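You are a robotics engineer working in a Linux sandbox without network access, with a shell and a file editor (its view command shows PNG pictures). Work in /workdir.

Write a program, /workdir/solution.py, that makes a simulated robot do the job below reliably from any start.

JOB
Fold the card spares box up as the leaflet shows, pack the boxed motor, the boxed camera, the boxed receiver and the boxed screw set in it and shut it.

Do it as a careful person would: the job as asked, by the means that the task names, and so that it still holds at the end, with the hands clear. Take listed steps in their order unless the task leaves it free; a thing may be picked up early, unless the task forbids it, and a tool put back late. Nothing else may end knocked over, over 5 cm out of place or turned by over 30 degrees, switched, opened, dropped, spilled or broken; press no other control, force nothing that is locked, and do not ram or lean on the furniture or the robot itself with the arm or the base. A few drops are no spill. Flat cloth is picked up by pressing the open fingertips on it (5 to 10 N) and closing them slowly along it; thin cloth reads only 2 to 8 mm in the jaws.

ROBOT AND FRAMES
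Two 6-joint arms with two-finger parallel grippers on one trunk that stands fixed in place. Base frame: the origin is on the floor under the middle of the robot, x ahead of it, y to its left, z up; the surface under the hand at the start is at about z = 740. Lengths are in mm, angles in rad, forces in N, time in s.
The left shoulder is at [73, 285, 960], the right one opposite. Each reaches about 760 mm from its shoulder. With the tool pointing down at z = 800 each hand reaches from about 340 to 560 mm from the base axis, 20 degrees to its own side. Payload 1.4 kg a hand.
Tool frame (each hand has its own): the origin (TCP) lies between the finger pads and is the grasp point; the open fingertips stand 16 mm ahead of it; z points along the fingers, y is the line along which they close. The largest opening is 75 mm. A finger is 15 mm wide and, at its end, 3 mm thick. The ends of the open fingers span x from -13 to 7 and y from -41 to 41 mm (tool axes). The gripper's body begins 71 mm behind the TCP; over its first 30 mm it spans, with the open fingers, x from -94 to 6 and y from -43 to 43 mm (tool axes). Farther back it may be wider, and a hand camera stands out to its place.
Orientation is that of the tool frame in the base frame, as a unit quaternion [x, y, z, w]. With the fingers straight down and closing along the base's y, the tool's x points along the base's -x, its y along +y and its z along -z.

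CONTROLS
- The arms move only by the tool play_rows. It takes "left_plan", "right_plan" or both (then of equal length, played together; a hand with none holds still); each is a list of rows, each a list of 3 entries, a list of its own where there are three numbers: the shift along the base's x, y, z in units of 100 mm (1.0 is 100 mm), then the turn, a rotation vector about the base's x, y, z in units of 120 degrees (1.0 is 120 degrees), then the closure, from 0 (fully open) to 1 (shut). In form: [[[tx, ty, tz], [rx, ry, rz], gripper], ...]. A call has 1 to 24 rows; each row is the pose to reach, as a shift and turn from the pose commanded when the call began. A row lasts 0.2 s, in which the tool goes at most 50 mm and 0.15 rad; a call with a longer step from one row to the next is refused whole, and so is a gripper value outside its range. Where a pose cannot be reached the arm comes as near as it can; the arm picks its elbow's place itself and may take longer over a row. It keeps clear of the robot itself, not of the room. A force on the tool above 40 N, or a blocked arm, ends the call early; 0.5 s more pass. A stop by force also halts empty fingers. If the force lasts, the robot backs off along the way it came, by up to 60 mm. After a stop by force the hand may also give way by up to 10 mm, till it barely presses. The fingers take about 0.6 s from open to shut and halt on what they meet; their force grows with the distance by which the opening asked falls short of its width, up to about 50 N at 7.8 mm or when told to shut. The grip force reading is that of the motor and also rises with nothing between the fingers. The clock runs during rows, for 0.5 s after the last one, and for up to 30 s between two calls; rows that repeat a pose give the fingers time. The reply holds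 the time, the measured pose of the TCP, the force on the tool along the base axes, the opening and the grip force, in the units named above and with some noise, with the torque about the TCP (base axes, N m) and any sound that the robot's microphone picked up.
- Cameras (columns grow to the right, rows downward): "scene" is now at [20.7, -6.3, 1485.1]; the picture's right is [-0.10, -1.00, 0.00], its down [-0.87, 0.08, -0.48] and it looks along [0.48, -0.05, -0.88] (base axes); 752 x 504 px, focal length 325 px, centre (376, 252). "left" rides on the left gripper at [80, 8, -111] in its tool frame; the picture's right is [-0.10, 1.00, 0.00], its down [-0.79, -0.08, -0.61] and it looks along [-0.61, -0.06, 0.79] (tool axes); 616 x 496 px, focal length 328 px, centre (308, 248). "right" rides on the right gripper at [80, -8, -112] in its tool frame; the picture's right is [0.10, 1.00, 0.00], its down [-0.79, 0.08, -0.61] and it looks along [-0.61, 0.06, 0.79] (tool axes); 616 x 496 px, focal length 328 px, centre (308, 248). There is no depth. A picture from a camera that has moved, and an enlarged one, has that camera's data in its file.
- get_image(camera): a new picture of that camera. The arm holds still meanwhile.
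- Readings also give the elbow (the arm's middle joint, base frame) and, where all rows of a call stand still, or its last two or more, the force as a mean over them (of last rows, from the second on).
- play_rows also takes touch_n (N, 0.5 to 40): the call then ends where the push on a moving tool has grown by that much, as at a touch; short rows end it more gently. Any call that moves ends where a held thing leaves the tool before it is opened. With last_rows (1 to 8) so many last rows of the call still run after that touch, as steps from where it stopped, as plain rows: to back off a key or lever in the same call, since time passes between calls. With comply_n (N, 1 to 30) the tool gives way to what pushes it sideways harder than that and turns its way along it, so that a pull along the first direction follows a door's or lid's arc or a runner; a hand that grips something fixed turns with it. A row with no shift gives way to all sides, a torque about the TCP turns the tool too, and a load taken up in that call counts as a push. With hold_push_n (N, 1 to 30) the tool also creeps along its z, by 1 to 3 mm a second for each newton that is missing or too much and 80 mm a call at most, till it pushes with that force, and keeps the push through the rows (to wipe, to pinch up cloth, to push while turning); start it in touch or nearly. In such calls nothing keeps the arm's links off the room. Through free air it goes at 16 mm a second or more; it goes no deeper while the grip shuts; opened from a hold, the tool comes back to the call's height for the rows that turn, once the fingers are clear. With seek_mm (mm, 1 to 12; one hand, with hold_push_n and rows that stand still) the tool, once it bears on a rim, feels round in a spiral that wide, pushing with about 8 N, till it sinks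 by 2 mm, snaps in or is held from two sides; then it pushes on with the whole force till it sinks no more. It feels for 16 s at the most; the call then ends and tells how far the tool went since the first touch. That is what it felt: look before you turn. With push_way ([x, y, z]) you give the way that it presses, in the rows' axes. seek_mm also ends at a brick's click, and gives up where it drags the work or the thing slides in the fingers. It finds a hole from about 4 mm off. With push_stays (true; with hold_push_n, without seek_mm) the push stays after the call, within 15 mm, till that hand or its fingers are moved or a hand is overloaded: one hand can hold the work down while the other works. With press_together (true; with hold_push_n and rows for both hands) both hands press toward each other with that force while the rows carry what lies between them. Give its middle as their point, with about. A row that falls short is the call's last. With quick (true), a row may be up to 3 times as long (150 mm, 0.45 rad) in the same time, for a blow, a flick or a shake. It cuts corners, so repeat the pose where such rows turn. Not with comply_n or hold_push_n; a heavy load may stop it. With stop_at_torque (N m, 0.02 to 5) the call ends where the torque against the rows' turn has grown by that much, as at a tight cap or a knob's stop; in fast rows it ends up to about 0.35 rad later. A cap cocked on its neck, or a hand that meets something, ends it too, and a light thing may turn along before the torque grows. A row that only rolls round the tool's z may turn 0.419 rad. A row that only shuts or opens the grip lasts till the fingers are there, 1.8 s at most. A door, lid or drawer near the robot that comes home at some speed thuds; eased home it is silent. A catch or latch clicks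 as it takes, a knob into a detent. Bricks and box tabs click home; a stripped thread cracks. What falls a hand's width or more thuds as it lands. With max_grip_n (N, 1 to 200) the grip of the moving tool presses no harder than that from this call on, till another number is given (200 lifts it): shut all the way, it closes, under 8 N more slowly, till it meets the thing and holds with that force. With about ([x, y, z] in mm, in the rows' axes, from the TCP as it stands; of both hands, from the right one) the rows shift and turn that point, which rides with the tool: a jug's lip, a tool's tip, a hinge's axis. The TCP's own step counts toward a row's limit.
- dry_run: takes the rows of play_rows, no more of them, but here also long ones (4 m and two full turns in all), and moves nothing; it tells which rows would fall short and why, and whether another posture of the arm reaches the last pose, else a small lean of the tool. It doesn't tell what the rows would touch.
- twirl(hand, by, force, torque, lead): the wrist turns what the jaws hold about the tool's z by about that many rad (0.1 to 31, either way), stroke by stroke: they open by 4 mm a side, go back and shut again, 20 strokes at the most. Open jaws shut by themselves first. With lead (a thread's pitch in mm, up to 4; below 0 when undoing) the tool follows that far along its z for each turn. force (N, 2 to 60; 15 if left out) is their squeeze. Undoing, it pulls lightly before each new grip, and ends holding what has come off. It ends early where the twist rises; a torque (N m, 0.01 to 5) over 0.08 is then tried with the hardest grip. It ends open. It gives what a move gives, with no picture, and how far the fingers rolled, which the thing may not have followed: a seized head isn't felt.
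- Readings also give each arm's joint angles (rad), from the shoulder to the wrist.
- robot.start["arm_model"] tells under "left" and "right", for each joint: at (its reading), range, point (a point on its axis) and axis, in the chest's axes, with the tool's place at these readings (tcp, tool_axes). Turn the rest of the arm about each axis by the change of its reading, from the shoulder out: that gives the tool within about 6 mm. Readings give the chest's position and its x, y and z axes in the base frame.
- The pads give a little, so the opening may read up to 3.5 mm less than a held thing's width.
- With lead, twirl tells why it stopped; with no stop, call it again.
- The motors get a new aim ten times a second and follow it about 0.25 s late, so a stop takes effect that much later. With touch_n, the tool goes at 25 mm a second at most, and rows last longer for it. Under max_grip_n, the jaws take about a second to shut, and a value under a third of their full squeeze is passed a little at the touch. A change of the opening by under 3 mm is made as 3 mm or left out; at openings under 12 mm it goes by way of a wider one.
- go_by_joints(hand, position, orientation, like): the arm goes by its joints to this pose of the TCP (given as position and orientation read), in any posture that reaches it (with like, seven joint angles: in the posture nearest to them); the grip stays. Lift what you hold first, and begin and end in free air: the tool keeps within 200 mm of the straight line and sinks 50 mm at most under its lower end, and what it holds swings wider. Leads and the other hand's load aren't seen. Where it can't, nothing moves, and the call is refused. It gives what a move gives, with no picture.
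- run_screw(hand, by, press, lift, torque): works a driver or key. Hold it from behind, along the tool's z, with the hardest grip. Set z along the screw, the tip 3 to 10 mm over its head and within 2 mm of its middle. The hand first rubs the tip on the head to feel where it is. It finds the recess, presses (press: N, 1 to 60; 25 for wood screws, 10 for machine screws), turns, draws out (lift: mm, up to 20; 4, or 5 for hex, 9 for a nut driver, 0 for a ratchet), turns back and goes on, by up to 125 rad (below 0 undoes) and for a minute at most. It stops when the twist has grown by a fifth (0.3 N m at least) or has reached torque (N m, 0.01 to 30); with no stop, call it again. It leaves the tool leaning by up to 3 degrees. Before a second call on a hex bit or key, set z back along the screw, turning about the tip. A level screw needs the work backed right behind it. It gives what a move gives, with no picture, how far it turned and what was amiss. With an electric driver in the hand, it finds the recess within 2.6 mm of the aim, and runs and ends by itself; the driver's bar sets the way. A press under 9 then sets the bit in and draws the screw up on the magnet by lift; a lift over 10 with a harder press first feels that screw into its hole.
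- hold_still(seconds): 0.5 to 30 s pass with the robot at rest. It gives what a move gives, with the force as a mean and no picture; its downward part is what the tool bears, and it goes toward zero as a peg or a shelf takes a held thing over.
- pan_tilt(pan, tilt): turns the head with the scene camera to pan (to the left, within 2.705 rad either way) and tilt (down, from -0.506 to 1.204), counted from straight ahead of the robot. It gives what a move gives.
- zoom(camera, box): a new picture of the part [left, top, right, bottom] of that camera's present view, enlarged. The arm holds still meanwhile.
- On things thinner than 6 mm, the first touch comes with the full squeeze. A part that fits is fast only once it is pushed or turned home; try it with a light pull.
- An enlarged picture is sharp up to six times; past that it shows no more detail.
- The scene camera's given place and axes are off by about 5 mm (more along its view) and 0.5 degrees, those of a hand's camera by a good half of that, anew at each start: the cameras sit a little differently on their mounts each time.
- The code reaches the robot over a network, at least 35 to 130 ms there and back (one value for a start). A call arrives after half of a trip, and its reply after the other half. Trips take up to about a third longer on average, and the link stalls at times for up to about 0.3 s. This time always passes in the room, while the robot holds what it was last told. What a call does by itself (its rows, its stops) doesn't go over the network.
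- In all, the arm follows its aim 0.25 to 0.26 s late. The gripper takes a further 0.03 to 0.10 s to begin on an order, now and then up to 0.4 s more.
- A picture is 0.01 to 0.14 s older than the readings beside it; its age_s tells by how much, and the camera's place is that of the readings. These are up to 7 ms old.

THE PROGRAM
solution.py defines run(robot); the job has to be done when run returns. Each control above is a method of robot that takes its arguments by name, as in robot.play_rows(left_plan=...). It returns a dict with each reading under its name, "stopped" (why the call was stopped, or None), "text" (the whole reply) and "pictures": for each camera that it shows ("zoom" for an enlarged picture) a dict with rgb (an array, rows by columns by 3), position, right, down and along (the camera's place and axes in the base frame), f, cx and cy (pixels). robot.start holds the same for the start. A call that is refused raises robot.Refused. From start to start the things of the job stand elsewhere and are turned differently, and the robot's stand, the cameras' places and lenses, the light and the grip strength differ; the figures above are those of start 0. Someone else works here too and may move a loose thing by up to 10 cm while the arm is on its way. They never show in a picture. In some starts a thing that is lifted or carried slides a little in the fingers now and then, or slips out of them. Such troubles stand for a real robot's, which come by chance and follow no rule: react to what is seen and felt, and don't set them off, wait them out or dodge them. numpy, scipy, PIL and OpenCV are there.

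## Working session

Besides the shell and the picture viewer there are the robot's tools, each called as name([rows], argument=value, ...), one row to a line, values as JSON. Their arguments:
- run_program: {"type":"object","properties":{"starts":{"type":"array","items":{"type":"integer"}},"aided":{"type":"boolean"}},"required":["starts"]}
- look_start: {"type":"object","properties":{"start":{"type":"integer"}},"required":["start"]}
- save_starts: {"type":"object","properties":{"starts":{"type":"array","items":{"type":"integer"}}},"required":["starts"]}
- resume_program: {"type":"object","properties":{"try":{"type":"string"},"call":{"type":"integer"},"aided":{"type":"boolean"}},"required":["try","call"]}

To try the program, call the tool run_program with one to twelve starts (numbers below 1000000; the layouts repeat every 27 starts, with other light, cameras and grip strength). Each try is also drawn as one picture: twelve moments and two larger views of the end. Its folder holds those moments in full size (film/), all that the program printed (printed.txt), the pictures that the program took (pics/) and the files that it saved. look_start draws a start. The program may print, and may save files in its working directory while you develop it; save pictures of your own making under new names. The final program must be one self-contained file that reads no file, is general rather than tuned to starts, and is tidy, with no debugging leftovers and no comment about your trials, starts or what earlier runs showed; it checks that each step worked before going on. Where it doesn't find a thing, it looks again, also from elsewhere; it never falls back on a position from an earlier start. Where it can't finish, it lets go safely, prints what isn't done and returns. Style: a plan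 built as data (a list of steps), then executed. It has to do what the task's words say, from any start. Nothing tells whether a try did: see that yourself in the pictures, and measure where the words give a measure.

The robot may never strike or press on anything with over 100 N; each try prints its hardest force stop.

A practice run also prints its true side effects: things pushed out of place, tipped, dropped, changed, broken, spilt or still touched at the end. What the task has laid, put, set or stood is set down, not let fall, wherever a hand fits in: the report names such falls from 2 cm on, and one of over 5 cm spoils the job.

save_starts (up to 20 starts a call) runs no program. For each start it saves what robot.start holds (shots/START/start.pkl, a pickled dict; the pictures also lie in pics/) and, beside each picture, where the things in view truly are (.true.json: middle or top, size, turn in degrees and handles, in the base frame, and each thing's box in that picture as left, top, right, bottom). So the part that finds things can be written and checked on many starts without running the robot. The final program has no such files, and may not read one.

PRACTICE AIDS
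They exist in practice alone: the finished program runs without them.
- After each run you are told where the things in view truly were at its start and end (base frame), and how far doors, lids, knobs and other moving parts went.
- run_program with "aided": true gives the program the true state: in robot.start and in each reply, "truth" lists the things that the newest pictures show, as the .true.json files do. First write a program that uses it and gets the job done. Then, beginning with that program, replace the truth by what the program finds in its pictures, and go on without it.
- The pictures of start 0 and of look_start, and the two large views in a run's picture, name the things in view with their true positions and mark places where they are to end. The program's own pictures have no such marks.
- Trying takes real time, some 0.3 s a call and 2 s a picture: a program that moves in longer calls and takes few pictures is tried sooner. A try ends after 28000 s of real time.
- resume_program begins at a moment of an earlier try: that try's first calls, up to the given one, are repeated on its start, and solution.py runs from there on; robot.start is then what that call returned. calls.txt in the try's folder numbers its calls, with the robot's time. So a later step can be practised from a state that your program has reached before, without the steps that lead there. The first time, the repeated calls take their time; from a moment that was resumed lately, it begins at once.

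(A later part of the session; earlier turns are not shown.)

run_program(starts=[27,29,35,36,14,7], aided=true)

```text
start 27: the program ran to its end; ended at 595 s after 337 calls; force stops 0; side effects: none; picture: runs/058_start27/film.png
truly, at the start (base frame, mm): card spares box middle [415.0, 50.0, 741.0], turned -67.0 degrees; boxed motor middle [338.0, -191.0, 759.0], turned -84.0 degrees; card spares box inside top [416.0, 50.0, 743.0], turned -67.0 degrees; boxed camera middle [354.0, -279.0, 758.0], turned -76.0 degrees; boxed receiver middle [429.0, -176.0, 754.0], turned -83.0 degrees; boxed screw set middle [445.0, -265.0, 755.0], turned -76.0 degrees; card spares box wall top middle [300.0, 0.0, 741.0], turned to -0.0 degrees (shut 90.0, open 0.0); card spares box inner wall middle [277.0, -10.0, 741.0], turned to 0.0 degrees (shut 90.0, open 0.0); card spares box front wall middle [324.0, 10.0, 741.0], turned to -0.0 degrees (shut 90.0, open 0.0); card spares box left front ear middle [274.0, 119.0, 741.0], turned to -0.0 degrees (shut 90.0, open 0.0); card spares box left side middle [368.0, 159.0, 741.0], turned to 0.0 degrees (shut 90.0, open 0.0); card spares box right front ear middle [368.0, -100.0, 741.0], turned to -0.0 degrees (shut 90.0, open 0.0); order tray middle [392.0, -228.0, 745.0], turned -80.0 degrees; card spares box right side middle [462.0, -60.0, 741.0], turned to 0.0 degrees (shut 90.0, open 0.0); card spares box back wall middle [506.0, 89.0, 741.0], turned to -0.0 degrees (shut 90.0, open 0.0); card spares box left back ear middle [459.0, 198.0, 741.0], turned to 0.0 degrees (shut 90.0, open 0.0)
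truly, at the end (base frame, mm): card spares box middle [391.0, 61.0, 741.0], turned -113.0 degrees; boxed motor middle [338.0, -191.0, 759.0], turned -84.0 degrees; card spares box inside top [393.0, 61.0, 743.0], turned -113.0 degrees; boxed camera middle [354.0, -279.0, 758.0], turned -76.0 degrees; boxed receiver middle [429.0, -176.0, 754.0], turned -83.0 degrees; boxed screw set middle [445.0, -265.0, 755.0], turned -76.0 degrees; card spares box left front ear middle [344.0, 159.0, 766.0], turned to 71.2 degrees (shut 90.0, open 0.0); order tray middle [392.0, -228.0, 745.0], turned -80.0 degrees; card spares box inner wall middle [283.0, 108.0, 779.0], turned to 47.5 degrees (shut 90.0, open 0.0); card spares box wall top middle [279.0, 109.0, 755.0], turned to 43.2 degrees (shut 90.0, open 0.0); card spares box left side middle [430.0, 151.0, 764.0], turned to 86.5 degrees (shut 90.0, open 0.0); card spares box front wall middle [301.0, 100.0, 747.0], turned to 13.7 degrees (shut 90.0, open 0.0); card spares box right front ear middle [293.0, 26.0, 767.0], turned to 82.8 degrees (shut 90.0, open 0.0); card spares box left back ear middle [489.0, 98.0, 765.0], turned to 85.4 degrees (shut 90.0, open 0.0); landing pad middle [607.0, -363.0, 764.0], its own corners [[616.0, -369.0, 741.0], [533.0, -275.0, 750.0], [596.0, -312.0, 830.0], [711.0, -477.0, 741.0]], 19% lying open; card spares box right side middle [352.0, -30.0, 764.0], turned to 83.0 degrees (shut 90.0, open 0.0)
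truly, parts that move: card spares box wall top turns from 90 (shut) to 0 (open) degrees: -0 at the start, -0 to 98 on the way, 43.2 at the end; card spares box inner wall turns from 90 (shut) to 0 (open) degrees: 0 at the start, 0 to 103.1 on the way, 47.5 at the end; card spares box front wall turns from 90 (shut) to 0 (open) degrees: -0 at the start, -0.1 to 97.4 on the way, 13.7 at the end; card spares box left front ear turns from 90 (shut) to 0 (open) degrees: -0 at the start, -18.8 to 136.5 on the way, 71.2 at the end; card spares box left side turns from 90 (shut) to 0 (open) degrees: 0 at the start, 0 to 144.4 on the way, 86.5 at the end; card spares box right front ear turns from 90 (shut) to 0 (open) degrees: -0 at the start, -24.7 to 157.3 on the way, 82.8 at the end; card spares box right side turns from 90 (shut) to 0 (open) degrees: 0 at the start, 0 to 146.6 on the way, 83 at the end; card spares box back wall turns from 90 (shut) to 0 (open) degrees: -0 at the start, -0.5 to 18.3 on the way, 2.5 at the end

start 29: the program ran to its end; ended at 1098 s after 633 calls; force stops 0; side effects: none; picture: runs/058_start29/film.png
truly, at the start (base frame, mm): card spares box middle [474.0, 155.0, 741.0], turned -65.0 degrees; boxed motor middle [394.0, -116.0, 759.0], turned -90.0 degrees; card spares box inside top [475.0, 155.0, 743.0], turned -65.0 degrees; boxed camera middle [401.0, -206.0, 758.0], turned -82.0 degrees; boxed receiver middle [486.0, -112.0, 754.0], turned -89.0 degrees; boxed screw set middle [492.0, -202.0, 755.0], turned -82.0 degrees; order tray middle [443.0, -159.0, 745.0], turned -86.0 degrees; card spares box inner wall middle [337.0, 91.0, 741.0], turned to 0.0 degrees (shut 90.0, open 0.0); card spares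 box wall top middle [360.0, 102.0, 741.0], turned to -0.0 degrees (shut 90.0, open 0.0); card spares box front wall middle [384.0, 112.0, 741.0], turned to -0.0 degrees (shut 90.0, open 0.0); card spares box left front ear middle [331.0, 219.0, 741.0], turned to -0.0 degrees (shut 90.0, open 0.0); card spares box right front ear middle [432.0, 4.0, 741.0], turned to -0.0 degrees (shut 90.0, open 0.0); card spares box left side middle [423.0, 262.0, 741.0], turned to 0.0 degrees (shut 90.0, open 0.0); card spares box right side middle [524.0, 47.0, 741.0], turned to 0.0 degrees (shut 90.0, open 0.0); landing pad middle [657.0, -313.0, 764.0], its own corners [[666.0, -319.0, 741.0], [583.0, -225.0, 750.0], [646.0, -262.0, 830.0], [761.0, -427.0, 741.0]], 19% lying open; card spares box back wall middle [564.0, 197.0, 741.0], turned to -0.0 degrees (shut 90.0, open 0.0)
truly, at the end (base frame, mm): card spares box middle [369.0, 104.0, 741.0], turned -85.0 degrees; card spares box inside top [371.0, 105.0, 743.0], turned -85.0 degrees; boxed receiver middle [403.0, 146.0, 753.0], turned -85.0 degrees; card spares box left side middle [361.0, 201.0, 764.0], turned to 89.8 degrees (shut 90.0, open 0.0); card spares box left lid wing middle [366.0, 197.0, 768.0], turned to 88.3 degrees (shut 90.0, open 0.0); card spares box left back ear middle [436.0, 182.0, 764.0], turned to 89.4 degrees (shut 90.0, open 0.0); card spares box wall top middle [296.0, 98.0, 786.0], turned to 94.3 degrees (shut 90.0, open 0.0); card spares box lid middle [376.0, 105.0, 785.0], turned to 94.1 degrees (shut 90.0, open 0.0); card spares box lid flap middle [304.0, 98.0, 765.0], turned to 83.9 degrees (shut 90.0, open 0.0); card spares box inner wall middle [299.0, 98.0, 764.0], turned to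 86.3 degrees (shut 90.0, open 0.0); card spares box front wall middle [293.0, 97.0, 764.0], turned to 89.4 degrees (shut 90.0, open 0.0); order tray middle [443.0, -159.0, 745.0], turned -86.0 degrees; card spares box back wall middle [447.0, 112.0, 764.0], turned to 87.3 degrees (shut 90.0, open 0.0); card spares box right front ear middle [303.0, 30.0, 764.0], turned to 89.6 degrees (shut 90.0, open 0.0); card spares box right lid wing middle [383.0, 13.0, 768.0], turned to 88.4 degrees (shut 90.0, open 0.0); card spares box right back ear middle [449.0, 40.0, 764.0], turned to 89.4 degrees (shut 90.0, open 0.0)
truly, parts that move: card spares box inner wall turns from 90 (shut) to 0 (open) degrees: 0 at the start, 0 to 105 on the way, 86.3 at the end; card spares box wall top turns from 90 (shut) to 0 (open) degrees: -0 at the start, -0 to 97.8 on the way, 94.3 at the end; card spares box front wall turns from 90 (shut) to 0 (open) degrees: -0 at the start, -0 to 96.5 on the way, 89.4 at the end; card spares box left front ear turns from 90 (shut) to 0 (open) degrees: -0 at the start, -21.2 to 138.7 on the way, 89.6 at the end; card spares box right front ear turns from 90 (shut) to 0 (open) degrees: -0 at the start, -24.4 to 158 on the way, 89.6 at the end; card spares box left side turns from 90 (shut) to 0 (open) degrees: 0 at the start, 0 to 145.3 on the way, 89.8 at the end; card spares box right side turns from 90 (shut) to 0 (open) degrees: 0 at the start, 0 to 146.4 on the way, 89.7 at the end; card spares box back wall turns from 90 (shut) to 0 (open) degrees: -0 at the start, -0.1 to 90.7 on the way, 87.3 at the end

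start 35: the program ran to its end; ended at 1331 s after 767 calls; force stops 0; side effects: none; picture: runs/058_start35/film.png
truly, at the start (base frame, mm): card spares box middle [455.0, 180.0, 741.0], turned -101.0 degrees; boxed motor middle [348.0, -44.0, 759.0], turned -96.0 degrees; card spares box inside top [457.0, 179.0, 743.0], turned -101.0 degrees; boxed camera middle [345.0, -134.0, 758.0], turned -88.0 degrees; boxed receiver middle [440.0, -50.0, 754.0], turned -96.0 degrees; boxed screw set middle [437.0, -140.0, 755.0], turned -88.0 degrees; order tray middle [393.0, -92.0, 745.0], turned -92.0 degrees; card spares box inner wall middle [307.0, 207.0, 741.0], turned to 0.0 degrees (shut 90.0, open 0.0); card spares box wall top middle [332.0, 202.0, 741.0], turned to -0.0 degrees (shut 90.0, open 0.0); card spares box front wall middle [358.0, 198.0, 741.0], turned to -0.0 degrees (shut 90.0, open 0.0); card spares box right front ear middle [333.0, 81.0, 741.0], turned to -0.0 degrees (shut 90.0, open 0.0); card spares box right side middle [433.0, 62.0, 741.0], turned to 0.0 degrees (shut 90.0, open 0.0); card spares box left front ear middle [377.0, 315.0, 741.0], turned to -0.0 degrees (shut 90.0, open 0.0); card spares box right back ear middle [530.0, 45.0, 741.0], turned to 0.0 degrees (shut 90.0, open 0.0); card spares box left side middle [477.0, 297.0, 741.0], turned to 0.0 degrees (shut 90.0, open 0.0); card spares box back wall middle [553.0, 161.0, 741.0], turned to -0.0 degrees (shut 90.0, open 0.0)
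truly, at the end (base frame, mm): card spares box middle [388.0, 131.0, 741.0], turned -100.0 degrees; boxed motor middle [377.0, 168.0, 758.0], turned -102.0 degrees; card spares box inside top [390.0, 131.0, 743.0], turned -100.0 degrees; boxed camera middle [361.0, 97.0, 757.0], turned -101.0 degrees; boxed receiver middle [434.0, 156.0, 753.0], turned -106.0 degrees; boxed screw set middle [410.0, 86.0, 754.0], turned -107.0 degrees; card spares box left front ear middle [327.0, 210.0, 764.0], turned to 89.6 degrees (shut 90.0, open 0.0); card spares box left side middle [404.0, 226.0, 764.0], turned to 89.6 degrees (shut 90.0, open 0.0); card spares box wall top middle [316.0, 143.0, 786.0], turned to 93.4 degrees (shut 90.0, open 0.0); card spares box front wall middle [312.0, 144.0, 764.0], turned to 89.4 degrees (shut 90.0, open 0.0); card spares box inner wall middle [320.0, 143.0, 764.0], turned to 85.7 degrees (shut 90.0, open 0.0); card spares box left back ear middle [475.0, 189.0, 764.0], turned to 84.1 degrees (shut 90.0, open 0.0); card spares box left lid wing middle [549.0, 198.0, 821.0], turned to 88.3 degrees (shut 90.0, open 0.0); order tray middle [384.0, -114.0, 745.0], turned -99.0 degrees; card spares box right front ear middle [304.0, 76.0, 764.0], turned to 89.6 degrees (shut 90.0, open 0.0); card spares box lid flap middle [578.0, 99.0, 886.0], turned to 57.0 degrees (shut 90.0, open 0.0)
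truly, parts that move: card spares box inner wall turns from 90 (shut) to 0 (open) degrees: 0 at the start, 0 to 105.8 on the way, 85.7 at the end; card spares box wall top turns from 90 (shut) to 0 (open) degrees: -0 at the start, -0 to 98.2 on the way, 93.4 at the end; card spares box front wall turns from 90 (shut) to 0 (open) degrees: -0 at the start, -0 to 99.3 on the way, 89.4 at the end; card spares box right front ear turns from 90 (shut) to 0 (open) degrees: -0 at the start, -26.4 to 160.7 on the way, 89.6 at the end; card spares box right side turns from 90 (shut) to 0 (open) degrees: 0 at the start, 0 to 147.1 on the way, 89.6 at the end; card spares box left front ear turns from 90 (shut) to 0 (open) degrees: -0 at the start, -23.6 to 141.8 on the way, 89.6 at the end; card spares box right back ear turns from 90 (shut) to 0 (open) degrees: 0 at the start, -26.9 to 168 on the way, 92.3 at the end; card spares box left side turns from 90 (shut) to 0 (open) degrees: 0 at the start, 0 to 146.2 on the way, 89.6 at the end
fold the left back ear in: stopped in row 12 (right hand): the arm was blocked (hand on something outside); the commanded pose is now the measured one
pack the boxed screw set: the right hand did not get hold of the boxed screw set

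start 36: the program ran to its end; ended at 573 s after 338 calls; force stops 3, the hardest at 40 N; side effects: shirt tub was pushed out of place; spares box front is still touched; spares box inner is still touched; picture: runs/058_start36/film.png
truly, at the start (base frame, mm): card spares box middle [368.0, 89.0, 741.0], turned -88.0 degrees; boxed motor middle [225.0, -135.0, 759.0], turned -100.0 degrees; card spares box inside top [369.0, 89.0, 743.0], turned -88.0 degrees; boxed camera middle [215.0, -224.0, 758.0], turned -93.0 degrees; boxed receiver middle [316.0, -147.0, 754.0], turned -100.0 degrees; boxed screw set middle [306.0, -236.0, 755.0], turned -92.0 degrees; card spares box right front ear middle [271.0, -34.0, 741.0], turned to -0.0 degrees (shut 90.0, open 0.0); card spares box front wall middle [269.0, 85.0, 741.0], turned to -0.0 degrees (shut 90.0, open 0.0); card spares box wall top middle [243.0, 84.0, 741.0], turned to -0.0 degrees (shut 90.0, open 0.0); card spares box inner wall middle [217.0, 83.0, 741.0], turned to 0.0 degrees (shut 90.0, open 0.0); card spares box right side middle [373.0, -30.0, 741.0], turned to 0.0 degrees (shut 90.0, open 0.0); order tray middle [265.0, -185.0, 745.0], turned -96.0 degrees; card spares box left front ear middle [261.0, 204.0, 741.0], turned to -0.0 degrees (shut 90.0, open 0.0); card spares box right back ear middle [471.0, -26.0, 741.0], turned to 0.0 degrees (shut 90.0, open 0.0); card spares box back wall middle [467.0, 93.0, 741.0], turned to -0.0 degrees (shut 90.0, open 0.0); card spares box left side middle [363.0, 208.0, 741.0], turned to 0.0 degrees (shut 90.0, open 0.0)
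truly, at the end (base frame, mm): card spares box middle [321.0, 418.0, 952.0], turned 0.0 degrees; boxed motor middle [225.0, -135.0, 759.0], turned -100.0 degrees; card spares box inside top [321.0, 420.0, 954.0], turned 0.0 degrees; boxed camera middle [215.0, -224.0, 758.0], turned -93.0 degrees; boxed receiver middle [316.0, -147.0, 754.0], turned -100.0 degrees; boxed screw set middle [306.0, -236.0, 755.0], turned -92.0 degrees; card spares box wall top middle [338.0, 345.0, 996.0], turned to 70.9 degrees (shut 90.0, open 0.0); card spares box inner wall middle [330.0, 348.0, 976.0], turned to 109.2 degrees (shut 90.0, open 0.0); card spares box front wall middle [329.0, 342.0, 974.0], turned to 89.9 degrees (shut 90.0, open 0.0); card spares box left front ear middle [266.0, 346.0, 999.0], turned to 89.6 degrees (shut 90.0, open 0.0); card spares box left side middle [239.0, 419.0, 1009.0], turned to 89.4 degrees (shut 90.0, open 0.0); card spares box right front ear middle [392.0, 345.0, 949.0], turned to 89.6 degrees (shut 90.0, open 0.0); card spares box right side middle [419.0, 418.0, 937.0], turned to 89.4 degrees (shut 90.0, open 0.0); card spares box left back ear middle [263.0, 495.0, 999.0], turned to 83.9 degrees (shut 90.0, open 0.0); card spares box back wall middle [322.0, 518.0, 953.0], turned to 4.6 degrees (shut 90.0, open 0.0); card spares box right back ear middle [396.0, 496.0, 946.0], turned to 79.8 degrees (shut 90.0, open 0.0)
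truly, parts that move: card spares box right front ear turns from 90 (shut) to 0 (open) degrees: -0 at the start, -26.9 to 156.9 on the way, 89.6 at the end; card spares box front wall turns from 90 (shut) to 0 (open) degrees: -0 at the start, -0 to 93.1 on the way, 89.9 at the end; card spares box wall top turns from 90 (shut) to 0 (open) degrees: -0 at the start, -0 to 98.1 on the way, 70.9 at the end; card spares box inner wall turns from 90 (shut) to 0 (open) degrees: 0 at the start, 0 to 109.2 on the way, 109.2 at the end; card spares box right side turns from 90 (shut) to 0 (open) degrees: 0 at the start, -0.1 to 147.3 on the way, 89.4 at the end; card spares box left front ear turns from 90 (shut) to 0 (open) degrees: -0 at the start, -21 to 138.5 on the way, 89.6 at the end; card spares box right back ear turns from 90 (shut) to 0 (open) degrees: 0 at the start, -27.4 to 153.8 on the way, 79.8 at the end; card spares box back wall turns from 90 (shut) to 0 (open) degrees: -0 at the start, -0.1 to 23.1 on the way, 4.6 at the end
firm the left back ear: stopped in row 4 (right hand): the force on the tool passed its limit at 40 N (the readings are from after the stop); the commanded pose is now the measured one
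firm the left back ear: stopped in row 7 (right hand): the force on the tool passed its limit at 40 N (the readings are from after the stop); the commanded pose is now the measured one
firm the left back ear: stopped in row 8 (right hand): the force on the tool passed its limit at 40 N (the readings are from after the stop); the commanded pose is now the measured one

start 14: the program ran to its end; ended at 1067 s after 633 calls; force stops 0; side effects: none; picture: runs/058_start14/film.png
truly, at the start (base frame, mm): card spares box middle [431.0, 114.0, 741.0], turned -85.0 degrees; boxed motor middle [316.0, -97.0, 759.0], turned -92.0 degrees; card spares box inside top [433.0, 114.0, 743.0], turned -85.0 degrees; boxed camera middle [319.0, -187.0, 758.0], turned -85.0 degrees; boxed receiver middle [408.0, -96.0, 754.0], turned -92.0 degrees; boxed screw set middle [411.0, -186.0, 755.0], turned -85.0 degrees; order tray middle [364.0, -141.0, 745.0], turned -89.0 degrees; card spares box right front ear middle [340.0, -13.0, 741.0], turned to -0.0 degrees (shut 90.0, open 0.0); card spares box wall top middle [306.0, 104.0, 741.0], turned to -0.0 degrees (shut 90.0, open 0.0); card spares box front wall middle [332.0, 106.0, 741.0], turned to -0.0 degrees (shut 90.0, open 0.0); card spares box inner wall middle [281.0, 101.0, 741.0], turned to 0.0 degrees (shut 90.0, open 0.0); card spares box left front ear middle [320.0, 224.0, 741.0], turned to -0.0 degrees (shut 90.0, open 0.0); card spares box right side middle [441.0, -5.0, 741.0], turned to 0.0 degrees (shut 90.0, open 0.0); card spares box left side middle [421.0, 233.0, 741.0], turned to 0.0 degrees (shut 90.0, open 0.0); card spares box right back ear middle [539.0, 4.0, 741.0],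 turned to 0.0 degrees (shut 90.0, open 0.0); landing pad middle [607.0, -313.0, 764.0], its own corners [[616.0, -319.0, 741.0], [533.0, -225.0, 750.0], [596.0, -262.0, 830.0], [711.0, -427.0, 741.0]], 19% lying open
truly, at the end (base frame, mm): card spares box middle [360.0, 117.0, 741.0], turned -85.0 degrees; boxed motor middle [336.0, 153.0, 758.0], turned -85.0 degrees; card spares box inside top [362.0, 117.0, 743.0], turned -85.0 degrees; boxed receiver middle [393.0, 158.0, 753.0], turned -85.0 degrees; boxed screw set middle [398.0, 82.0, 754.0], turned -85.0 degrees; card spares box left side middle [351.0, 213.0, 764.0], turned to 90.1 degrees (shut 90.0, open 0.0); card spares box left lid wing middle [356.0, 209.0, 766.0], turned to 87.9 degrees (shut 90.0, open 0.0); card spares box left back ear middle [426.0, 194.0, 764.0], turned to 89.4 degrees (shut 90.0, open 0.0); card spares box wall top middle [287.0, 110.0, 786.0], turned to 90.6 degrees (shut 90.0, open 0.0); card spares box lid middle [367.0, 117.0, 783.0], turned to 95.3 degrees (shut 90.0, open 0.0); card spares box inner wall middle [290.0, 110.0, 764.0], turned to 90.0 degrees (shut 90.0, open 0.0); card spares box front wall middle [283.0, 109.0, 764.0], turned to 89.4 degrees (shut 90.0, open 0.0); card spares box lid flap middle [294.0, 110.0, 762.0], turned to 82.6 degrees (shut 90.0, open 0.0); order tray middle [364.0, -141.0, 745.0], turned -89.0 degrees; card spares box back wall middle [437.0, 124.0, 764.0], turned to 87.4 degrees (shut 90.0, open 0.0); card spares box right front ear middle [293.0, 42.0, 764.0], turned to 89.6 degrees (shut 90.0, open 0.0)
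truly, parts that move: card spares box right front ear turns from 90 (shut) to 0 (open) degrees: -0 at the start, -27.8 to 158.7 on the way, 89.6 at the end; card spares box wall top turns from 90 (shut) to 0 (open) degrees: -0 at the start, -0 to 97.8 on the way, 90.6 at the end; card spares box front wall turns from 90 (shut) to 0 (open) degrees: -0 at the start, -0 to 92.5 on the way, 89.4 at the end; card spares box inner wall turns from 90 (shut) to 0 (open) degrees: 0 at the start, 0 to 109.2 on the way, 90 at the end; card spares box left front ear turns from 90 (shut) to 0 (open) degrees: -0 at the start, -21.1 to 117.2 on the way, 89.6 at the end; card spares box right side turns from 90 (shut) to 0 (open) degrees: 0 at the start, -0.1 to 147.6 on the way, 89.7 at the end; card spares box left side turns from 90 (shut) to 0 (open) degrees: 0 at the start, -0.1 to 145.3 on the way, 90.1 at the end; card spares box right back ear turns from 90 (shut) to 0 (open) degrees: 0 at the start, -27.8 to 164.6 on the way, 89.4 at the end

start 7: the program ran to its end; ended at 1162 s after 677 calls; force stops 0; side effects: none; picture: runs/058_start7/film.png
truly, at the start (base frame, mm): card spares box middle [456.0, 159.0, 741.0], turned -121.0 degrees; boxed motor middle [351.0, -80.0, 759.0], turned -91.0 degrees; card spares box inside top [457.0, 158.0, 743.0], turned -121.0 degrees; boxed camera middle [355.0, -170.0, 758.0], turned -84.0 degrees; boxed receiver middle [443.0, -78.0, 754.0], turned -91.0 degrees; boxed screw set middle [447.0, -168.0, 755.0], turned -84.0 degrees; card spares box right front ear middle [307.0, 111.0, 741.0], turned to -0.0 degrees (shut 90.0, open 0.0); card spares box wall top middle [349.0, 224.0, 741.0],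 turned to -0.0 degrees (shut 90.0, open 0.0); card spares box inner wall middle [328.0, 238.0, 741.0], turned to 0.0 degrees (shut 90.0, open 0.0); card spares box front wall middle [371.0, 211.0, 741.0], turned to -0.0 degrees (shut 90.0, open 0.0); order tray middle [399.0, -124.0, 745.0], turned -88.0 degrees; card spares box right side middle [394.0, 57.0, 741.0], turned to 0.0 degrees (shut 90.0, open 0.0); card spares box left front ear middle [431.0, 314.0, 741.0], turned to -0.0 degrees (shut 90.0, open 0.0); card spares box right back ear middle [478.0, 6.0, 741.0], turned to 0.0 degrees (shut 90.0, open 0.0); card spares box left side middle [518.0, 261.0, 741.0], turned to 0.0 degrees (shut 90.0, open 0.0); card spares box back wall middle [541.0, 107.0, 741.0], turned to -0.0 degrees (shut 90.0, open 0.0)
truly, at the end (base frame, mm): card spares box middle [368.0, 135.0, 741.0], turned -79.0 degrees; card spares box inside top [369.0, 136.0, 743.0], turned -79.0 degrees; boxed receiver middle [393.0, 177.0, 753.0], turned -79.0 degrees; boxed screw set middle [409.0, 102.0, 754.0], turned -79.0 degrees; card spares box left lid wing middle [355.0, 227.0, 767.0], turned to 87.6 degrees (shut 90.0, open 0.0); card spares box left side middle [349.0, 230.0, 764.0], turned to 89.8 degrees (shut 90.0, open 0.0); card spares box left front ear middle [283.0, 188.0, 764.0], turned to 89.6 degrees (shut 90.0, open 0.0); card spares box left back ear middle [426.0, 219.0, 764.0], turned to 89.4 degrees (shut 90.0, open 0.0); card spares box wall top middle [296.0, 121.0, 787.0], turned to 89.1 degrees (shut 90.0, open 0.0); card spares box lid middle [375.0, 137.0, 785.0], turned to 94.3 degrees (shut 90.0, open 0.0); card spares box lid flap middle [303.0, 123.0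, 765.0], turned to 83.7 degrees (shut 90.0, open 0.0); card spares box inner wall middle [299.0, 122.0, 764.0], turned to 91.4 degrees (shut 90.0, open 0.0); card spares box front wall middle [292.0, 120.0, 764.0], turned to 89.4 degrees (shut 90.0, open 0.0); card spares box back wall middle [444.0, 150.0, 764.0], turned to 87.2 degrees (shut 90.0, open 0.0); order tray middle [394.0, -139.0, 745.0], turned -92.0 degrees; card spares box right front ear middle [309.0, 54.0, 764.0], turned to 89.6 degrees (shut 90.0, open 0.0)
truly, parts that move: card spares box right front ear turns from 90 (shut) to 0 (open) degrees: -0 at the start, -25.8 to 156 on the way, 89.6 at the end; card spares box wall top turns from 90 (shut) to 0 (open) degrees: -0 at the start, -0 to 98.5 on the way, 89.1 at the end; card spares box inner wall turns from 90 (shut) to 0 (open) degrees: 0 at the start, 0 to 101.8 on the way, 91.4 at the end; card spares box front wall turns from 90 (shut) to 0 (open) degrees: -0 at the start, -0 to 92.8 on the way, 89.4 at the end; card spares box right side turns from 90 (shut) to 0 (open) degrees: 0 at the start, 0 to 146.9 on the way, 89.2 at the end; card spares box left front ear turns from 90 (shut) to 0 (open) degrees: -0 at the start, -21.3 to 141.6 on the way, 89.6 at the end; card spares box right back ear turns from 90 (shut) to 0 (open) degrees: 0 at the start, -26.3 to 1 on the way, -20.2 at the end; card spares box left side turns from 90 (shut) to 0 (open) degrees: 0 at the start, 0 to 145.3 on the way, 89.8 at the end
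fold the right back ear in: stopped in row 17 (right hand): the arm was blocked; the commanded pose is now the measured one
pack the boxed motor: stopped in row 12 (right hand): the held thing left the tool; the commanded pose is now the measured one
```

```bash
cd /workdir && ls && ls runs | tail -20 && mkdir -p keep/058 && cp -r runs/058_* keep/058/ && du -sh keep runs && df -h . && wc -l src/*.py
```

```text
dev
keep
pics
runs
shots
solution.py
src
start0
055_start10
055_start2
055_start20
055_start21
055_start23
056_start10
057_start27
057_start29
057_start35
057_start36
057_start45
057_start47
057_start48
057_start50
058_start14
058_start27
058_start29
058_start35
058_start36
058_start7
1.7G	keep
2.0G	runs
Filesystem      Size  Used Avail Use% Mounted on
/dev/vda        252G  6.7G   75G   9% /
   66 src/10_math.py
  271 src/20_arm.py
  100 src/25_box.py
  158 src/30_vision.py
   94 src/40_calib.py
  391 src/50_fold.py
  290 src/55_lid.py
  106 src/70_plan.py
 1476 total
```

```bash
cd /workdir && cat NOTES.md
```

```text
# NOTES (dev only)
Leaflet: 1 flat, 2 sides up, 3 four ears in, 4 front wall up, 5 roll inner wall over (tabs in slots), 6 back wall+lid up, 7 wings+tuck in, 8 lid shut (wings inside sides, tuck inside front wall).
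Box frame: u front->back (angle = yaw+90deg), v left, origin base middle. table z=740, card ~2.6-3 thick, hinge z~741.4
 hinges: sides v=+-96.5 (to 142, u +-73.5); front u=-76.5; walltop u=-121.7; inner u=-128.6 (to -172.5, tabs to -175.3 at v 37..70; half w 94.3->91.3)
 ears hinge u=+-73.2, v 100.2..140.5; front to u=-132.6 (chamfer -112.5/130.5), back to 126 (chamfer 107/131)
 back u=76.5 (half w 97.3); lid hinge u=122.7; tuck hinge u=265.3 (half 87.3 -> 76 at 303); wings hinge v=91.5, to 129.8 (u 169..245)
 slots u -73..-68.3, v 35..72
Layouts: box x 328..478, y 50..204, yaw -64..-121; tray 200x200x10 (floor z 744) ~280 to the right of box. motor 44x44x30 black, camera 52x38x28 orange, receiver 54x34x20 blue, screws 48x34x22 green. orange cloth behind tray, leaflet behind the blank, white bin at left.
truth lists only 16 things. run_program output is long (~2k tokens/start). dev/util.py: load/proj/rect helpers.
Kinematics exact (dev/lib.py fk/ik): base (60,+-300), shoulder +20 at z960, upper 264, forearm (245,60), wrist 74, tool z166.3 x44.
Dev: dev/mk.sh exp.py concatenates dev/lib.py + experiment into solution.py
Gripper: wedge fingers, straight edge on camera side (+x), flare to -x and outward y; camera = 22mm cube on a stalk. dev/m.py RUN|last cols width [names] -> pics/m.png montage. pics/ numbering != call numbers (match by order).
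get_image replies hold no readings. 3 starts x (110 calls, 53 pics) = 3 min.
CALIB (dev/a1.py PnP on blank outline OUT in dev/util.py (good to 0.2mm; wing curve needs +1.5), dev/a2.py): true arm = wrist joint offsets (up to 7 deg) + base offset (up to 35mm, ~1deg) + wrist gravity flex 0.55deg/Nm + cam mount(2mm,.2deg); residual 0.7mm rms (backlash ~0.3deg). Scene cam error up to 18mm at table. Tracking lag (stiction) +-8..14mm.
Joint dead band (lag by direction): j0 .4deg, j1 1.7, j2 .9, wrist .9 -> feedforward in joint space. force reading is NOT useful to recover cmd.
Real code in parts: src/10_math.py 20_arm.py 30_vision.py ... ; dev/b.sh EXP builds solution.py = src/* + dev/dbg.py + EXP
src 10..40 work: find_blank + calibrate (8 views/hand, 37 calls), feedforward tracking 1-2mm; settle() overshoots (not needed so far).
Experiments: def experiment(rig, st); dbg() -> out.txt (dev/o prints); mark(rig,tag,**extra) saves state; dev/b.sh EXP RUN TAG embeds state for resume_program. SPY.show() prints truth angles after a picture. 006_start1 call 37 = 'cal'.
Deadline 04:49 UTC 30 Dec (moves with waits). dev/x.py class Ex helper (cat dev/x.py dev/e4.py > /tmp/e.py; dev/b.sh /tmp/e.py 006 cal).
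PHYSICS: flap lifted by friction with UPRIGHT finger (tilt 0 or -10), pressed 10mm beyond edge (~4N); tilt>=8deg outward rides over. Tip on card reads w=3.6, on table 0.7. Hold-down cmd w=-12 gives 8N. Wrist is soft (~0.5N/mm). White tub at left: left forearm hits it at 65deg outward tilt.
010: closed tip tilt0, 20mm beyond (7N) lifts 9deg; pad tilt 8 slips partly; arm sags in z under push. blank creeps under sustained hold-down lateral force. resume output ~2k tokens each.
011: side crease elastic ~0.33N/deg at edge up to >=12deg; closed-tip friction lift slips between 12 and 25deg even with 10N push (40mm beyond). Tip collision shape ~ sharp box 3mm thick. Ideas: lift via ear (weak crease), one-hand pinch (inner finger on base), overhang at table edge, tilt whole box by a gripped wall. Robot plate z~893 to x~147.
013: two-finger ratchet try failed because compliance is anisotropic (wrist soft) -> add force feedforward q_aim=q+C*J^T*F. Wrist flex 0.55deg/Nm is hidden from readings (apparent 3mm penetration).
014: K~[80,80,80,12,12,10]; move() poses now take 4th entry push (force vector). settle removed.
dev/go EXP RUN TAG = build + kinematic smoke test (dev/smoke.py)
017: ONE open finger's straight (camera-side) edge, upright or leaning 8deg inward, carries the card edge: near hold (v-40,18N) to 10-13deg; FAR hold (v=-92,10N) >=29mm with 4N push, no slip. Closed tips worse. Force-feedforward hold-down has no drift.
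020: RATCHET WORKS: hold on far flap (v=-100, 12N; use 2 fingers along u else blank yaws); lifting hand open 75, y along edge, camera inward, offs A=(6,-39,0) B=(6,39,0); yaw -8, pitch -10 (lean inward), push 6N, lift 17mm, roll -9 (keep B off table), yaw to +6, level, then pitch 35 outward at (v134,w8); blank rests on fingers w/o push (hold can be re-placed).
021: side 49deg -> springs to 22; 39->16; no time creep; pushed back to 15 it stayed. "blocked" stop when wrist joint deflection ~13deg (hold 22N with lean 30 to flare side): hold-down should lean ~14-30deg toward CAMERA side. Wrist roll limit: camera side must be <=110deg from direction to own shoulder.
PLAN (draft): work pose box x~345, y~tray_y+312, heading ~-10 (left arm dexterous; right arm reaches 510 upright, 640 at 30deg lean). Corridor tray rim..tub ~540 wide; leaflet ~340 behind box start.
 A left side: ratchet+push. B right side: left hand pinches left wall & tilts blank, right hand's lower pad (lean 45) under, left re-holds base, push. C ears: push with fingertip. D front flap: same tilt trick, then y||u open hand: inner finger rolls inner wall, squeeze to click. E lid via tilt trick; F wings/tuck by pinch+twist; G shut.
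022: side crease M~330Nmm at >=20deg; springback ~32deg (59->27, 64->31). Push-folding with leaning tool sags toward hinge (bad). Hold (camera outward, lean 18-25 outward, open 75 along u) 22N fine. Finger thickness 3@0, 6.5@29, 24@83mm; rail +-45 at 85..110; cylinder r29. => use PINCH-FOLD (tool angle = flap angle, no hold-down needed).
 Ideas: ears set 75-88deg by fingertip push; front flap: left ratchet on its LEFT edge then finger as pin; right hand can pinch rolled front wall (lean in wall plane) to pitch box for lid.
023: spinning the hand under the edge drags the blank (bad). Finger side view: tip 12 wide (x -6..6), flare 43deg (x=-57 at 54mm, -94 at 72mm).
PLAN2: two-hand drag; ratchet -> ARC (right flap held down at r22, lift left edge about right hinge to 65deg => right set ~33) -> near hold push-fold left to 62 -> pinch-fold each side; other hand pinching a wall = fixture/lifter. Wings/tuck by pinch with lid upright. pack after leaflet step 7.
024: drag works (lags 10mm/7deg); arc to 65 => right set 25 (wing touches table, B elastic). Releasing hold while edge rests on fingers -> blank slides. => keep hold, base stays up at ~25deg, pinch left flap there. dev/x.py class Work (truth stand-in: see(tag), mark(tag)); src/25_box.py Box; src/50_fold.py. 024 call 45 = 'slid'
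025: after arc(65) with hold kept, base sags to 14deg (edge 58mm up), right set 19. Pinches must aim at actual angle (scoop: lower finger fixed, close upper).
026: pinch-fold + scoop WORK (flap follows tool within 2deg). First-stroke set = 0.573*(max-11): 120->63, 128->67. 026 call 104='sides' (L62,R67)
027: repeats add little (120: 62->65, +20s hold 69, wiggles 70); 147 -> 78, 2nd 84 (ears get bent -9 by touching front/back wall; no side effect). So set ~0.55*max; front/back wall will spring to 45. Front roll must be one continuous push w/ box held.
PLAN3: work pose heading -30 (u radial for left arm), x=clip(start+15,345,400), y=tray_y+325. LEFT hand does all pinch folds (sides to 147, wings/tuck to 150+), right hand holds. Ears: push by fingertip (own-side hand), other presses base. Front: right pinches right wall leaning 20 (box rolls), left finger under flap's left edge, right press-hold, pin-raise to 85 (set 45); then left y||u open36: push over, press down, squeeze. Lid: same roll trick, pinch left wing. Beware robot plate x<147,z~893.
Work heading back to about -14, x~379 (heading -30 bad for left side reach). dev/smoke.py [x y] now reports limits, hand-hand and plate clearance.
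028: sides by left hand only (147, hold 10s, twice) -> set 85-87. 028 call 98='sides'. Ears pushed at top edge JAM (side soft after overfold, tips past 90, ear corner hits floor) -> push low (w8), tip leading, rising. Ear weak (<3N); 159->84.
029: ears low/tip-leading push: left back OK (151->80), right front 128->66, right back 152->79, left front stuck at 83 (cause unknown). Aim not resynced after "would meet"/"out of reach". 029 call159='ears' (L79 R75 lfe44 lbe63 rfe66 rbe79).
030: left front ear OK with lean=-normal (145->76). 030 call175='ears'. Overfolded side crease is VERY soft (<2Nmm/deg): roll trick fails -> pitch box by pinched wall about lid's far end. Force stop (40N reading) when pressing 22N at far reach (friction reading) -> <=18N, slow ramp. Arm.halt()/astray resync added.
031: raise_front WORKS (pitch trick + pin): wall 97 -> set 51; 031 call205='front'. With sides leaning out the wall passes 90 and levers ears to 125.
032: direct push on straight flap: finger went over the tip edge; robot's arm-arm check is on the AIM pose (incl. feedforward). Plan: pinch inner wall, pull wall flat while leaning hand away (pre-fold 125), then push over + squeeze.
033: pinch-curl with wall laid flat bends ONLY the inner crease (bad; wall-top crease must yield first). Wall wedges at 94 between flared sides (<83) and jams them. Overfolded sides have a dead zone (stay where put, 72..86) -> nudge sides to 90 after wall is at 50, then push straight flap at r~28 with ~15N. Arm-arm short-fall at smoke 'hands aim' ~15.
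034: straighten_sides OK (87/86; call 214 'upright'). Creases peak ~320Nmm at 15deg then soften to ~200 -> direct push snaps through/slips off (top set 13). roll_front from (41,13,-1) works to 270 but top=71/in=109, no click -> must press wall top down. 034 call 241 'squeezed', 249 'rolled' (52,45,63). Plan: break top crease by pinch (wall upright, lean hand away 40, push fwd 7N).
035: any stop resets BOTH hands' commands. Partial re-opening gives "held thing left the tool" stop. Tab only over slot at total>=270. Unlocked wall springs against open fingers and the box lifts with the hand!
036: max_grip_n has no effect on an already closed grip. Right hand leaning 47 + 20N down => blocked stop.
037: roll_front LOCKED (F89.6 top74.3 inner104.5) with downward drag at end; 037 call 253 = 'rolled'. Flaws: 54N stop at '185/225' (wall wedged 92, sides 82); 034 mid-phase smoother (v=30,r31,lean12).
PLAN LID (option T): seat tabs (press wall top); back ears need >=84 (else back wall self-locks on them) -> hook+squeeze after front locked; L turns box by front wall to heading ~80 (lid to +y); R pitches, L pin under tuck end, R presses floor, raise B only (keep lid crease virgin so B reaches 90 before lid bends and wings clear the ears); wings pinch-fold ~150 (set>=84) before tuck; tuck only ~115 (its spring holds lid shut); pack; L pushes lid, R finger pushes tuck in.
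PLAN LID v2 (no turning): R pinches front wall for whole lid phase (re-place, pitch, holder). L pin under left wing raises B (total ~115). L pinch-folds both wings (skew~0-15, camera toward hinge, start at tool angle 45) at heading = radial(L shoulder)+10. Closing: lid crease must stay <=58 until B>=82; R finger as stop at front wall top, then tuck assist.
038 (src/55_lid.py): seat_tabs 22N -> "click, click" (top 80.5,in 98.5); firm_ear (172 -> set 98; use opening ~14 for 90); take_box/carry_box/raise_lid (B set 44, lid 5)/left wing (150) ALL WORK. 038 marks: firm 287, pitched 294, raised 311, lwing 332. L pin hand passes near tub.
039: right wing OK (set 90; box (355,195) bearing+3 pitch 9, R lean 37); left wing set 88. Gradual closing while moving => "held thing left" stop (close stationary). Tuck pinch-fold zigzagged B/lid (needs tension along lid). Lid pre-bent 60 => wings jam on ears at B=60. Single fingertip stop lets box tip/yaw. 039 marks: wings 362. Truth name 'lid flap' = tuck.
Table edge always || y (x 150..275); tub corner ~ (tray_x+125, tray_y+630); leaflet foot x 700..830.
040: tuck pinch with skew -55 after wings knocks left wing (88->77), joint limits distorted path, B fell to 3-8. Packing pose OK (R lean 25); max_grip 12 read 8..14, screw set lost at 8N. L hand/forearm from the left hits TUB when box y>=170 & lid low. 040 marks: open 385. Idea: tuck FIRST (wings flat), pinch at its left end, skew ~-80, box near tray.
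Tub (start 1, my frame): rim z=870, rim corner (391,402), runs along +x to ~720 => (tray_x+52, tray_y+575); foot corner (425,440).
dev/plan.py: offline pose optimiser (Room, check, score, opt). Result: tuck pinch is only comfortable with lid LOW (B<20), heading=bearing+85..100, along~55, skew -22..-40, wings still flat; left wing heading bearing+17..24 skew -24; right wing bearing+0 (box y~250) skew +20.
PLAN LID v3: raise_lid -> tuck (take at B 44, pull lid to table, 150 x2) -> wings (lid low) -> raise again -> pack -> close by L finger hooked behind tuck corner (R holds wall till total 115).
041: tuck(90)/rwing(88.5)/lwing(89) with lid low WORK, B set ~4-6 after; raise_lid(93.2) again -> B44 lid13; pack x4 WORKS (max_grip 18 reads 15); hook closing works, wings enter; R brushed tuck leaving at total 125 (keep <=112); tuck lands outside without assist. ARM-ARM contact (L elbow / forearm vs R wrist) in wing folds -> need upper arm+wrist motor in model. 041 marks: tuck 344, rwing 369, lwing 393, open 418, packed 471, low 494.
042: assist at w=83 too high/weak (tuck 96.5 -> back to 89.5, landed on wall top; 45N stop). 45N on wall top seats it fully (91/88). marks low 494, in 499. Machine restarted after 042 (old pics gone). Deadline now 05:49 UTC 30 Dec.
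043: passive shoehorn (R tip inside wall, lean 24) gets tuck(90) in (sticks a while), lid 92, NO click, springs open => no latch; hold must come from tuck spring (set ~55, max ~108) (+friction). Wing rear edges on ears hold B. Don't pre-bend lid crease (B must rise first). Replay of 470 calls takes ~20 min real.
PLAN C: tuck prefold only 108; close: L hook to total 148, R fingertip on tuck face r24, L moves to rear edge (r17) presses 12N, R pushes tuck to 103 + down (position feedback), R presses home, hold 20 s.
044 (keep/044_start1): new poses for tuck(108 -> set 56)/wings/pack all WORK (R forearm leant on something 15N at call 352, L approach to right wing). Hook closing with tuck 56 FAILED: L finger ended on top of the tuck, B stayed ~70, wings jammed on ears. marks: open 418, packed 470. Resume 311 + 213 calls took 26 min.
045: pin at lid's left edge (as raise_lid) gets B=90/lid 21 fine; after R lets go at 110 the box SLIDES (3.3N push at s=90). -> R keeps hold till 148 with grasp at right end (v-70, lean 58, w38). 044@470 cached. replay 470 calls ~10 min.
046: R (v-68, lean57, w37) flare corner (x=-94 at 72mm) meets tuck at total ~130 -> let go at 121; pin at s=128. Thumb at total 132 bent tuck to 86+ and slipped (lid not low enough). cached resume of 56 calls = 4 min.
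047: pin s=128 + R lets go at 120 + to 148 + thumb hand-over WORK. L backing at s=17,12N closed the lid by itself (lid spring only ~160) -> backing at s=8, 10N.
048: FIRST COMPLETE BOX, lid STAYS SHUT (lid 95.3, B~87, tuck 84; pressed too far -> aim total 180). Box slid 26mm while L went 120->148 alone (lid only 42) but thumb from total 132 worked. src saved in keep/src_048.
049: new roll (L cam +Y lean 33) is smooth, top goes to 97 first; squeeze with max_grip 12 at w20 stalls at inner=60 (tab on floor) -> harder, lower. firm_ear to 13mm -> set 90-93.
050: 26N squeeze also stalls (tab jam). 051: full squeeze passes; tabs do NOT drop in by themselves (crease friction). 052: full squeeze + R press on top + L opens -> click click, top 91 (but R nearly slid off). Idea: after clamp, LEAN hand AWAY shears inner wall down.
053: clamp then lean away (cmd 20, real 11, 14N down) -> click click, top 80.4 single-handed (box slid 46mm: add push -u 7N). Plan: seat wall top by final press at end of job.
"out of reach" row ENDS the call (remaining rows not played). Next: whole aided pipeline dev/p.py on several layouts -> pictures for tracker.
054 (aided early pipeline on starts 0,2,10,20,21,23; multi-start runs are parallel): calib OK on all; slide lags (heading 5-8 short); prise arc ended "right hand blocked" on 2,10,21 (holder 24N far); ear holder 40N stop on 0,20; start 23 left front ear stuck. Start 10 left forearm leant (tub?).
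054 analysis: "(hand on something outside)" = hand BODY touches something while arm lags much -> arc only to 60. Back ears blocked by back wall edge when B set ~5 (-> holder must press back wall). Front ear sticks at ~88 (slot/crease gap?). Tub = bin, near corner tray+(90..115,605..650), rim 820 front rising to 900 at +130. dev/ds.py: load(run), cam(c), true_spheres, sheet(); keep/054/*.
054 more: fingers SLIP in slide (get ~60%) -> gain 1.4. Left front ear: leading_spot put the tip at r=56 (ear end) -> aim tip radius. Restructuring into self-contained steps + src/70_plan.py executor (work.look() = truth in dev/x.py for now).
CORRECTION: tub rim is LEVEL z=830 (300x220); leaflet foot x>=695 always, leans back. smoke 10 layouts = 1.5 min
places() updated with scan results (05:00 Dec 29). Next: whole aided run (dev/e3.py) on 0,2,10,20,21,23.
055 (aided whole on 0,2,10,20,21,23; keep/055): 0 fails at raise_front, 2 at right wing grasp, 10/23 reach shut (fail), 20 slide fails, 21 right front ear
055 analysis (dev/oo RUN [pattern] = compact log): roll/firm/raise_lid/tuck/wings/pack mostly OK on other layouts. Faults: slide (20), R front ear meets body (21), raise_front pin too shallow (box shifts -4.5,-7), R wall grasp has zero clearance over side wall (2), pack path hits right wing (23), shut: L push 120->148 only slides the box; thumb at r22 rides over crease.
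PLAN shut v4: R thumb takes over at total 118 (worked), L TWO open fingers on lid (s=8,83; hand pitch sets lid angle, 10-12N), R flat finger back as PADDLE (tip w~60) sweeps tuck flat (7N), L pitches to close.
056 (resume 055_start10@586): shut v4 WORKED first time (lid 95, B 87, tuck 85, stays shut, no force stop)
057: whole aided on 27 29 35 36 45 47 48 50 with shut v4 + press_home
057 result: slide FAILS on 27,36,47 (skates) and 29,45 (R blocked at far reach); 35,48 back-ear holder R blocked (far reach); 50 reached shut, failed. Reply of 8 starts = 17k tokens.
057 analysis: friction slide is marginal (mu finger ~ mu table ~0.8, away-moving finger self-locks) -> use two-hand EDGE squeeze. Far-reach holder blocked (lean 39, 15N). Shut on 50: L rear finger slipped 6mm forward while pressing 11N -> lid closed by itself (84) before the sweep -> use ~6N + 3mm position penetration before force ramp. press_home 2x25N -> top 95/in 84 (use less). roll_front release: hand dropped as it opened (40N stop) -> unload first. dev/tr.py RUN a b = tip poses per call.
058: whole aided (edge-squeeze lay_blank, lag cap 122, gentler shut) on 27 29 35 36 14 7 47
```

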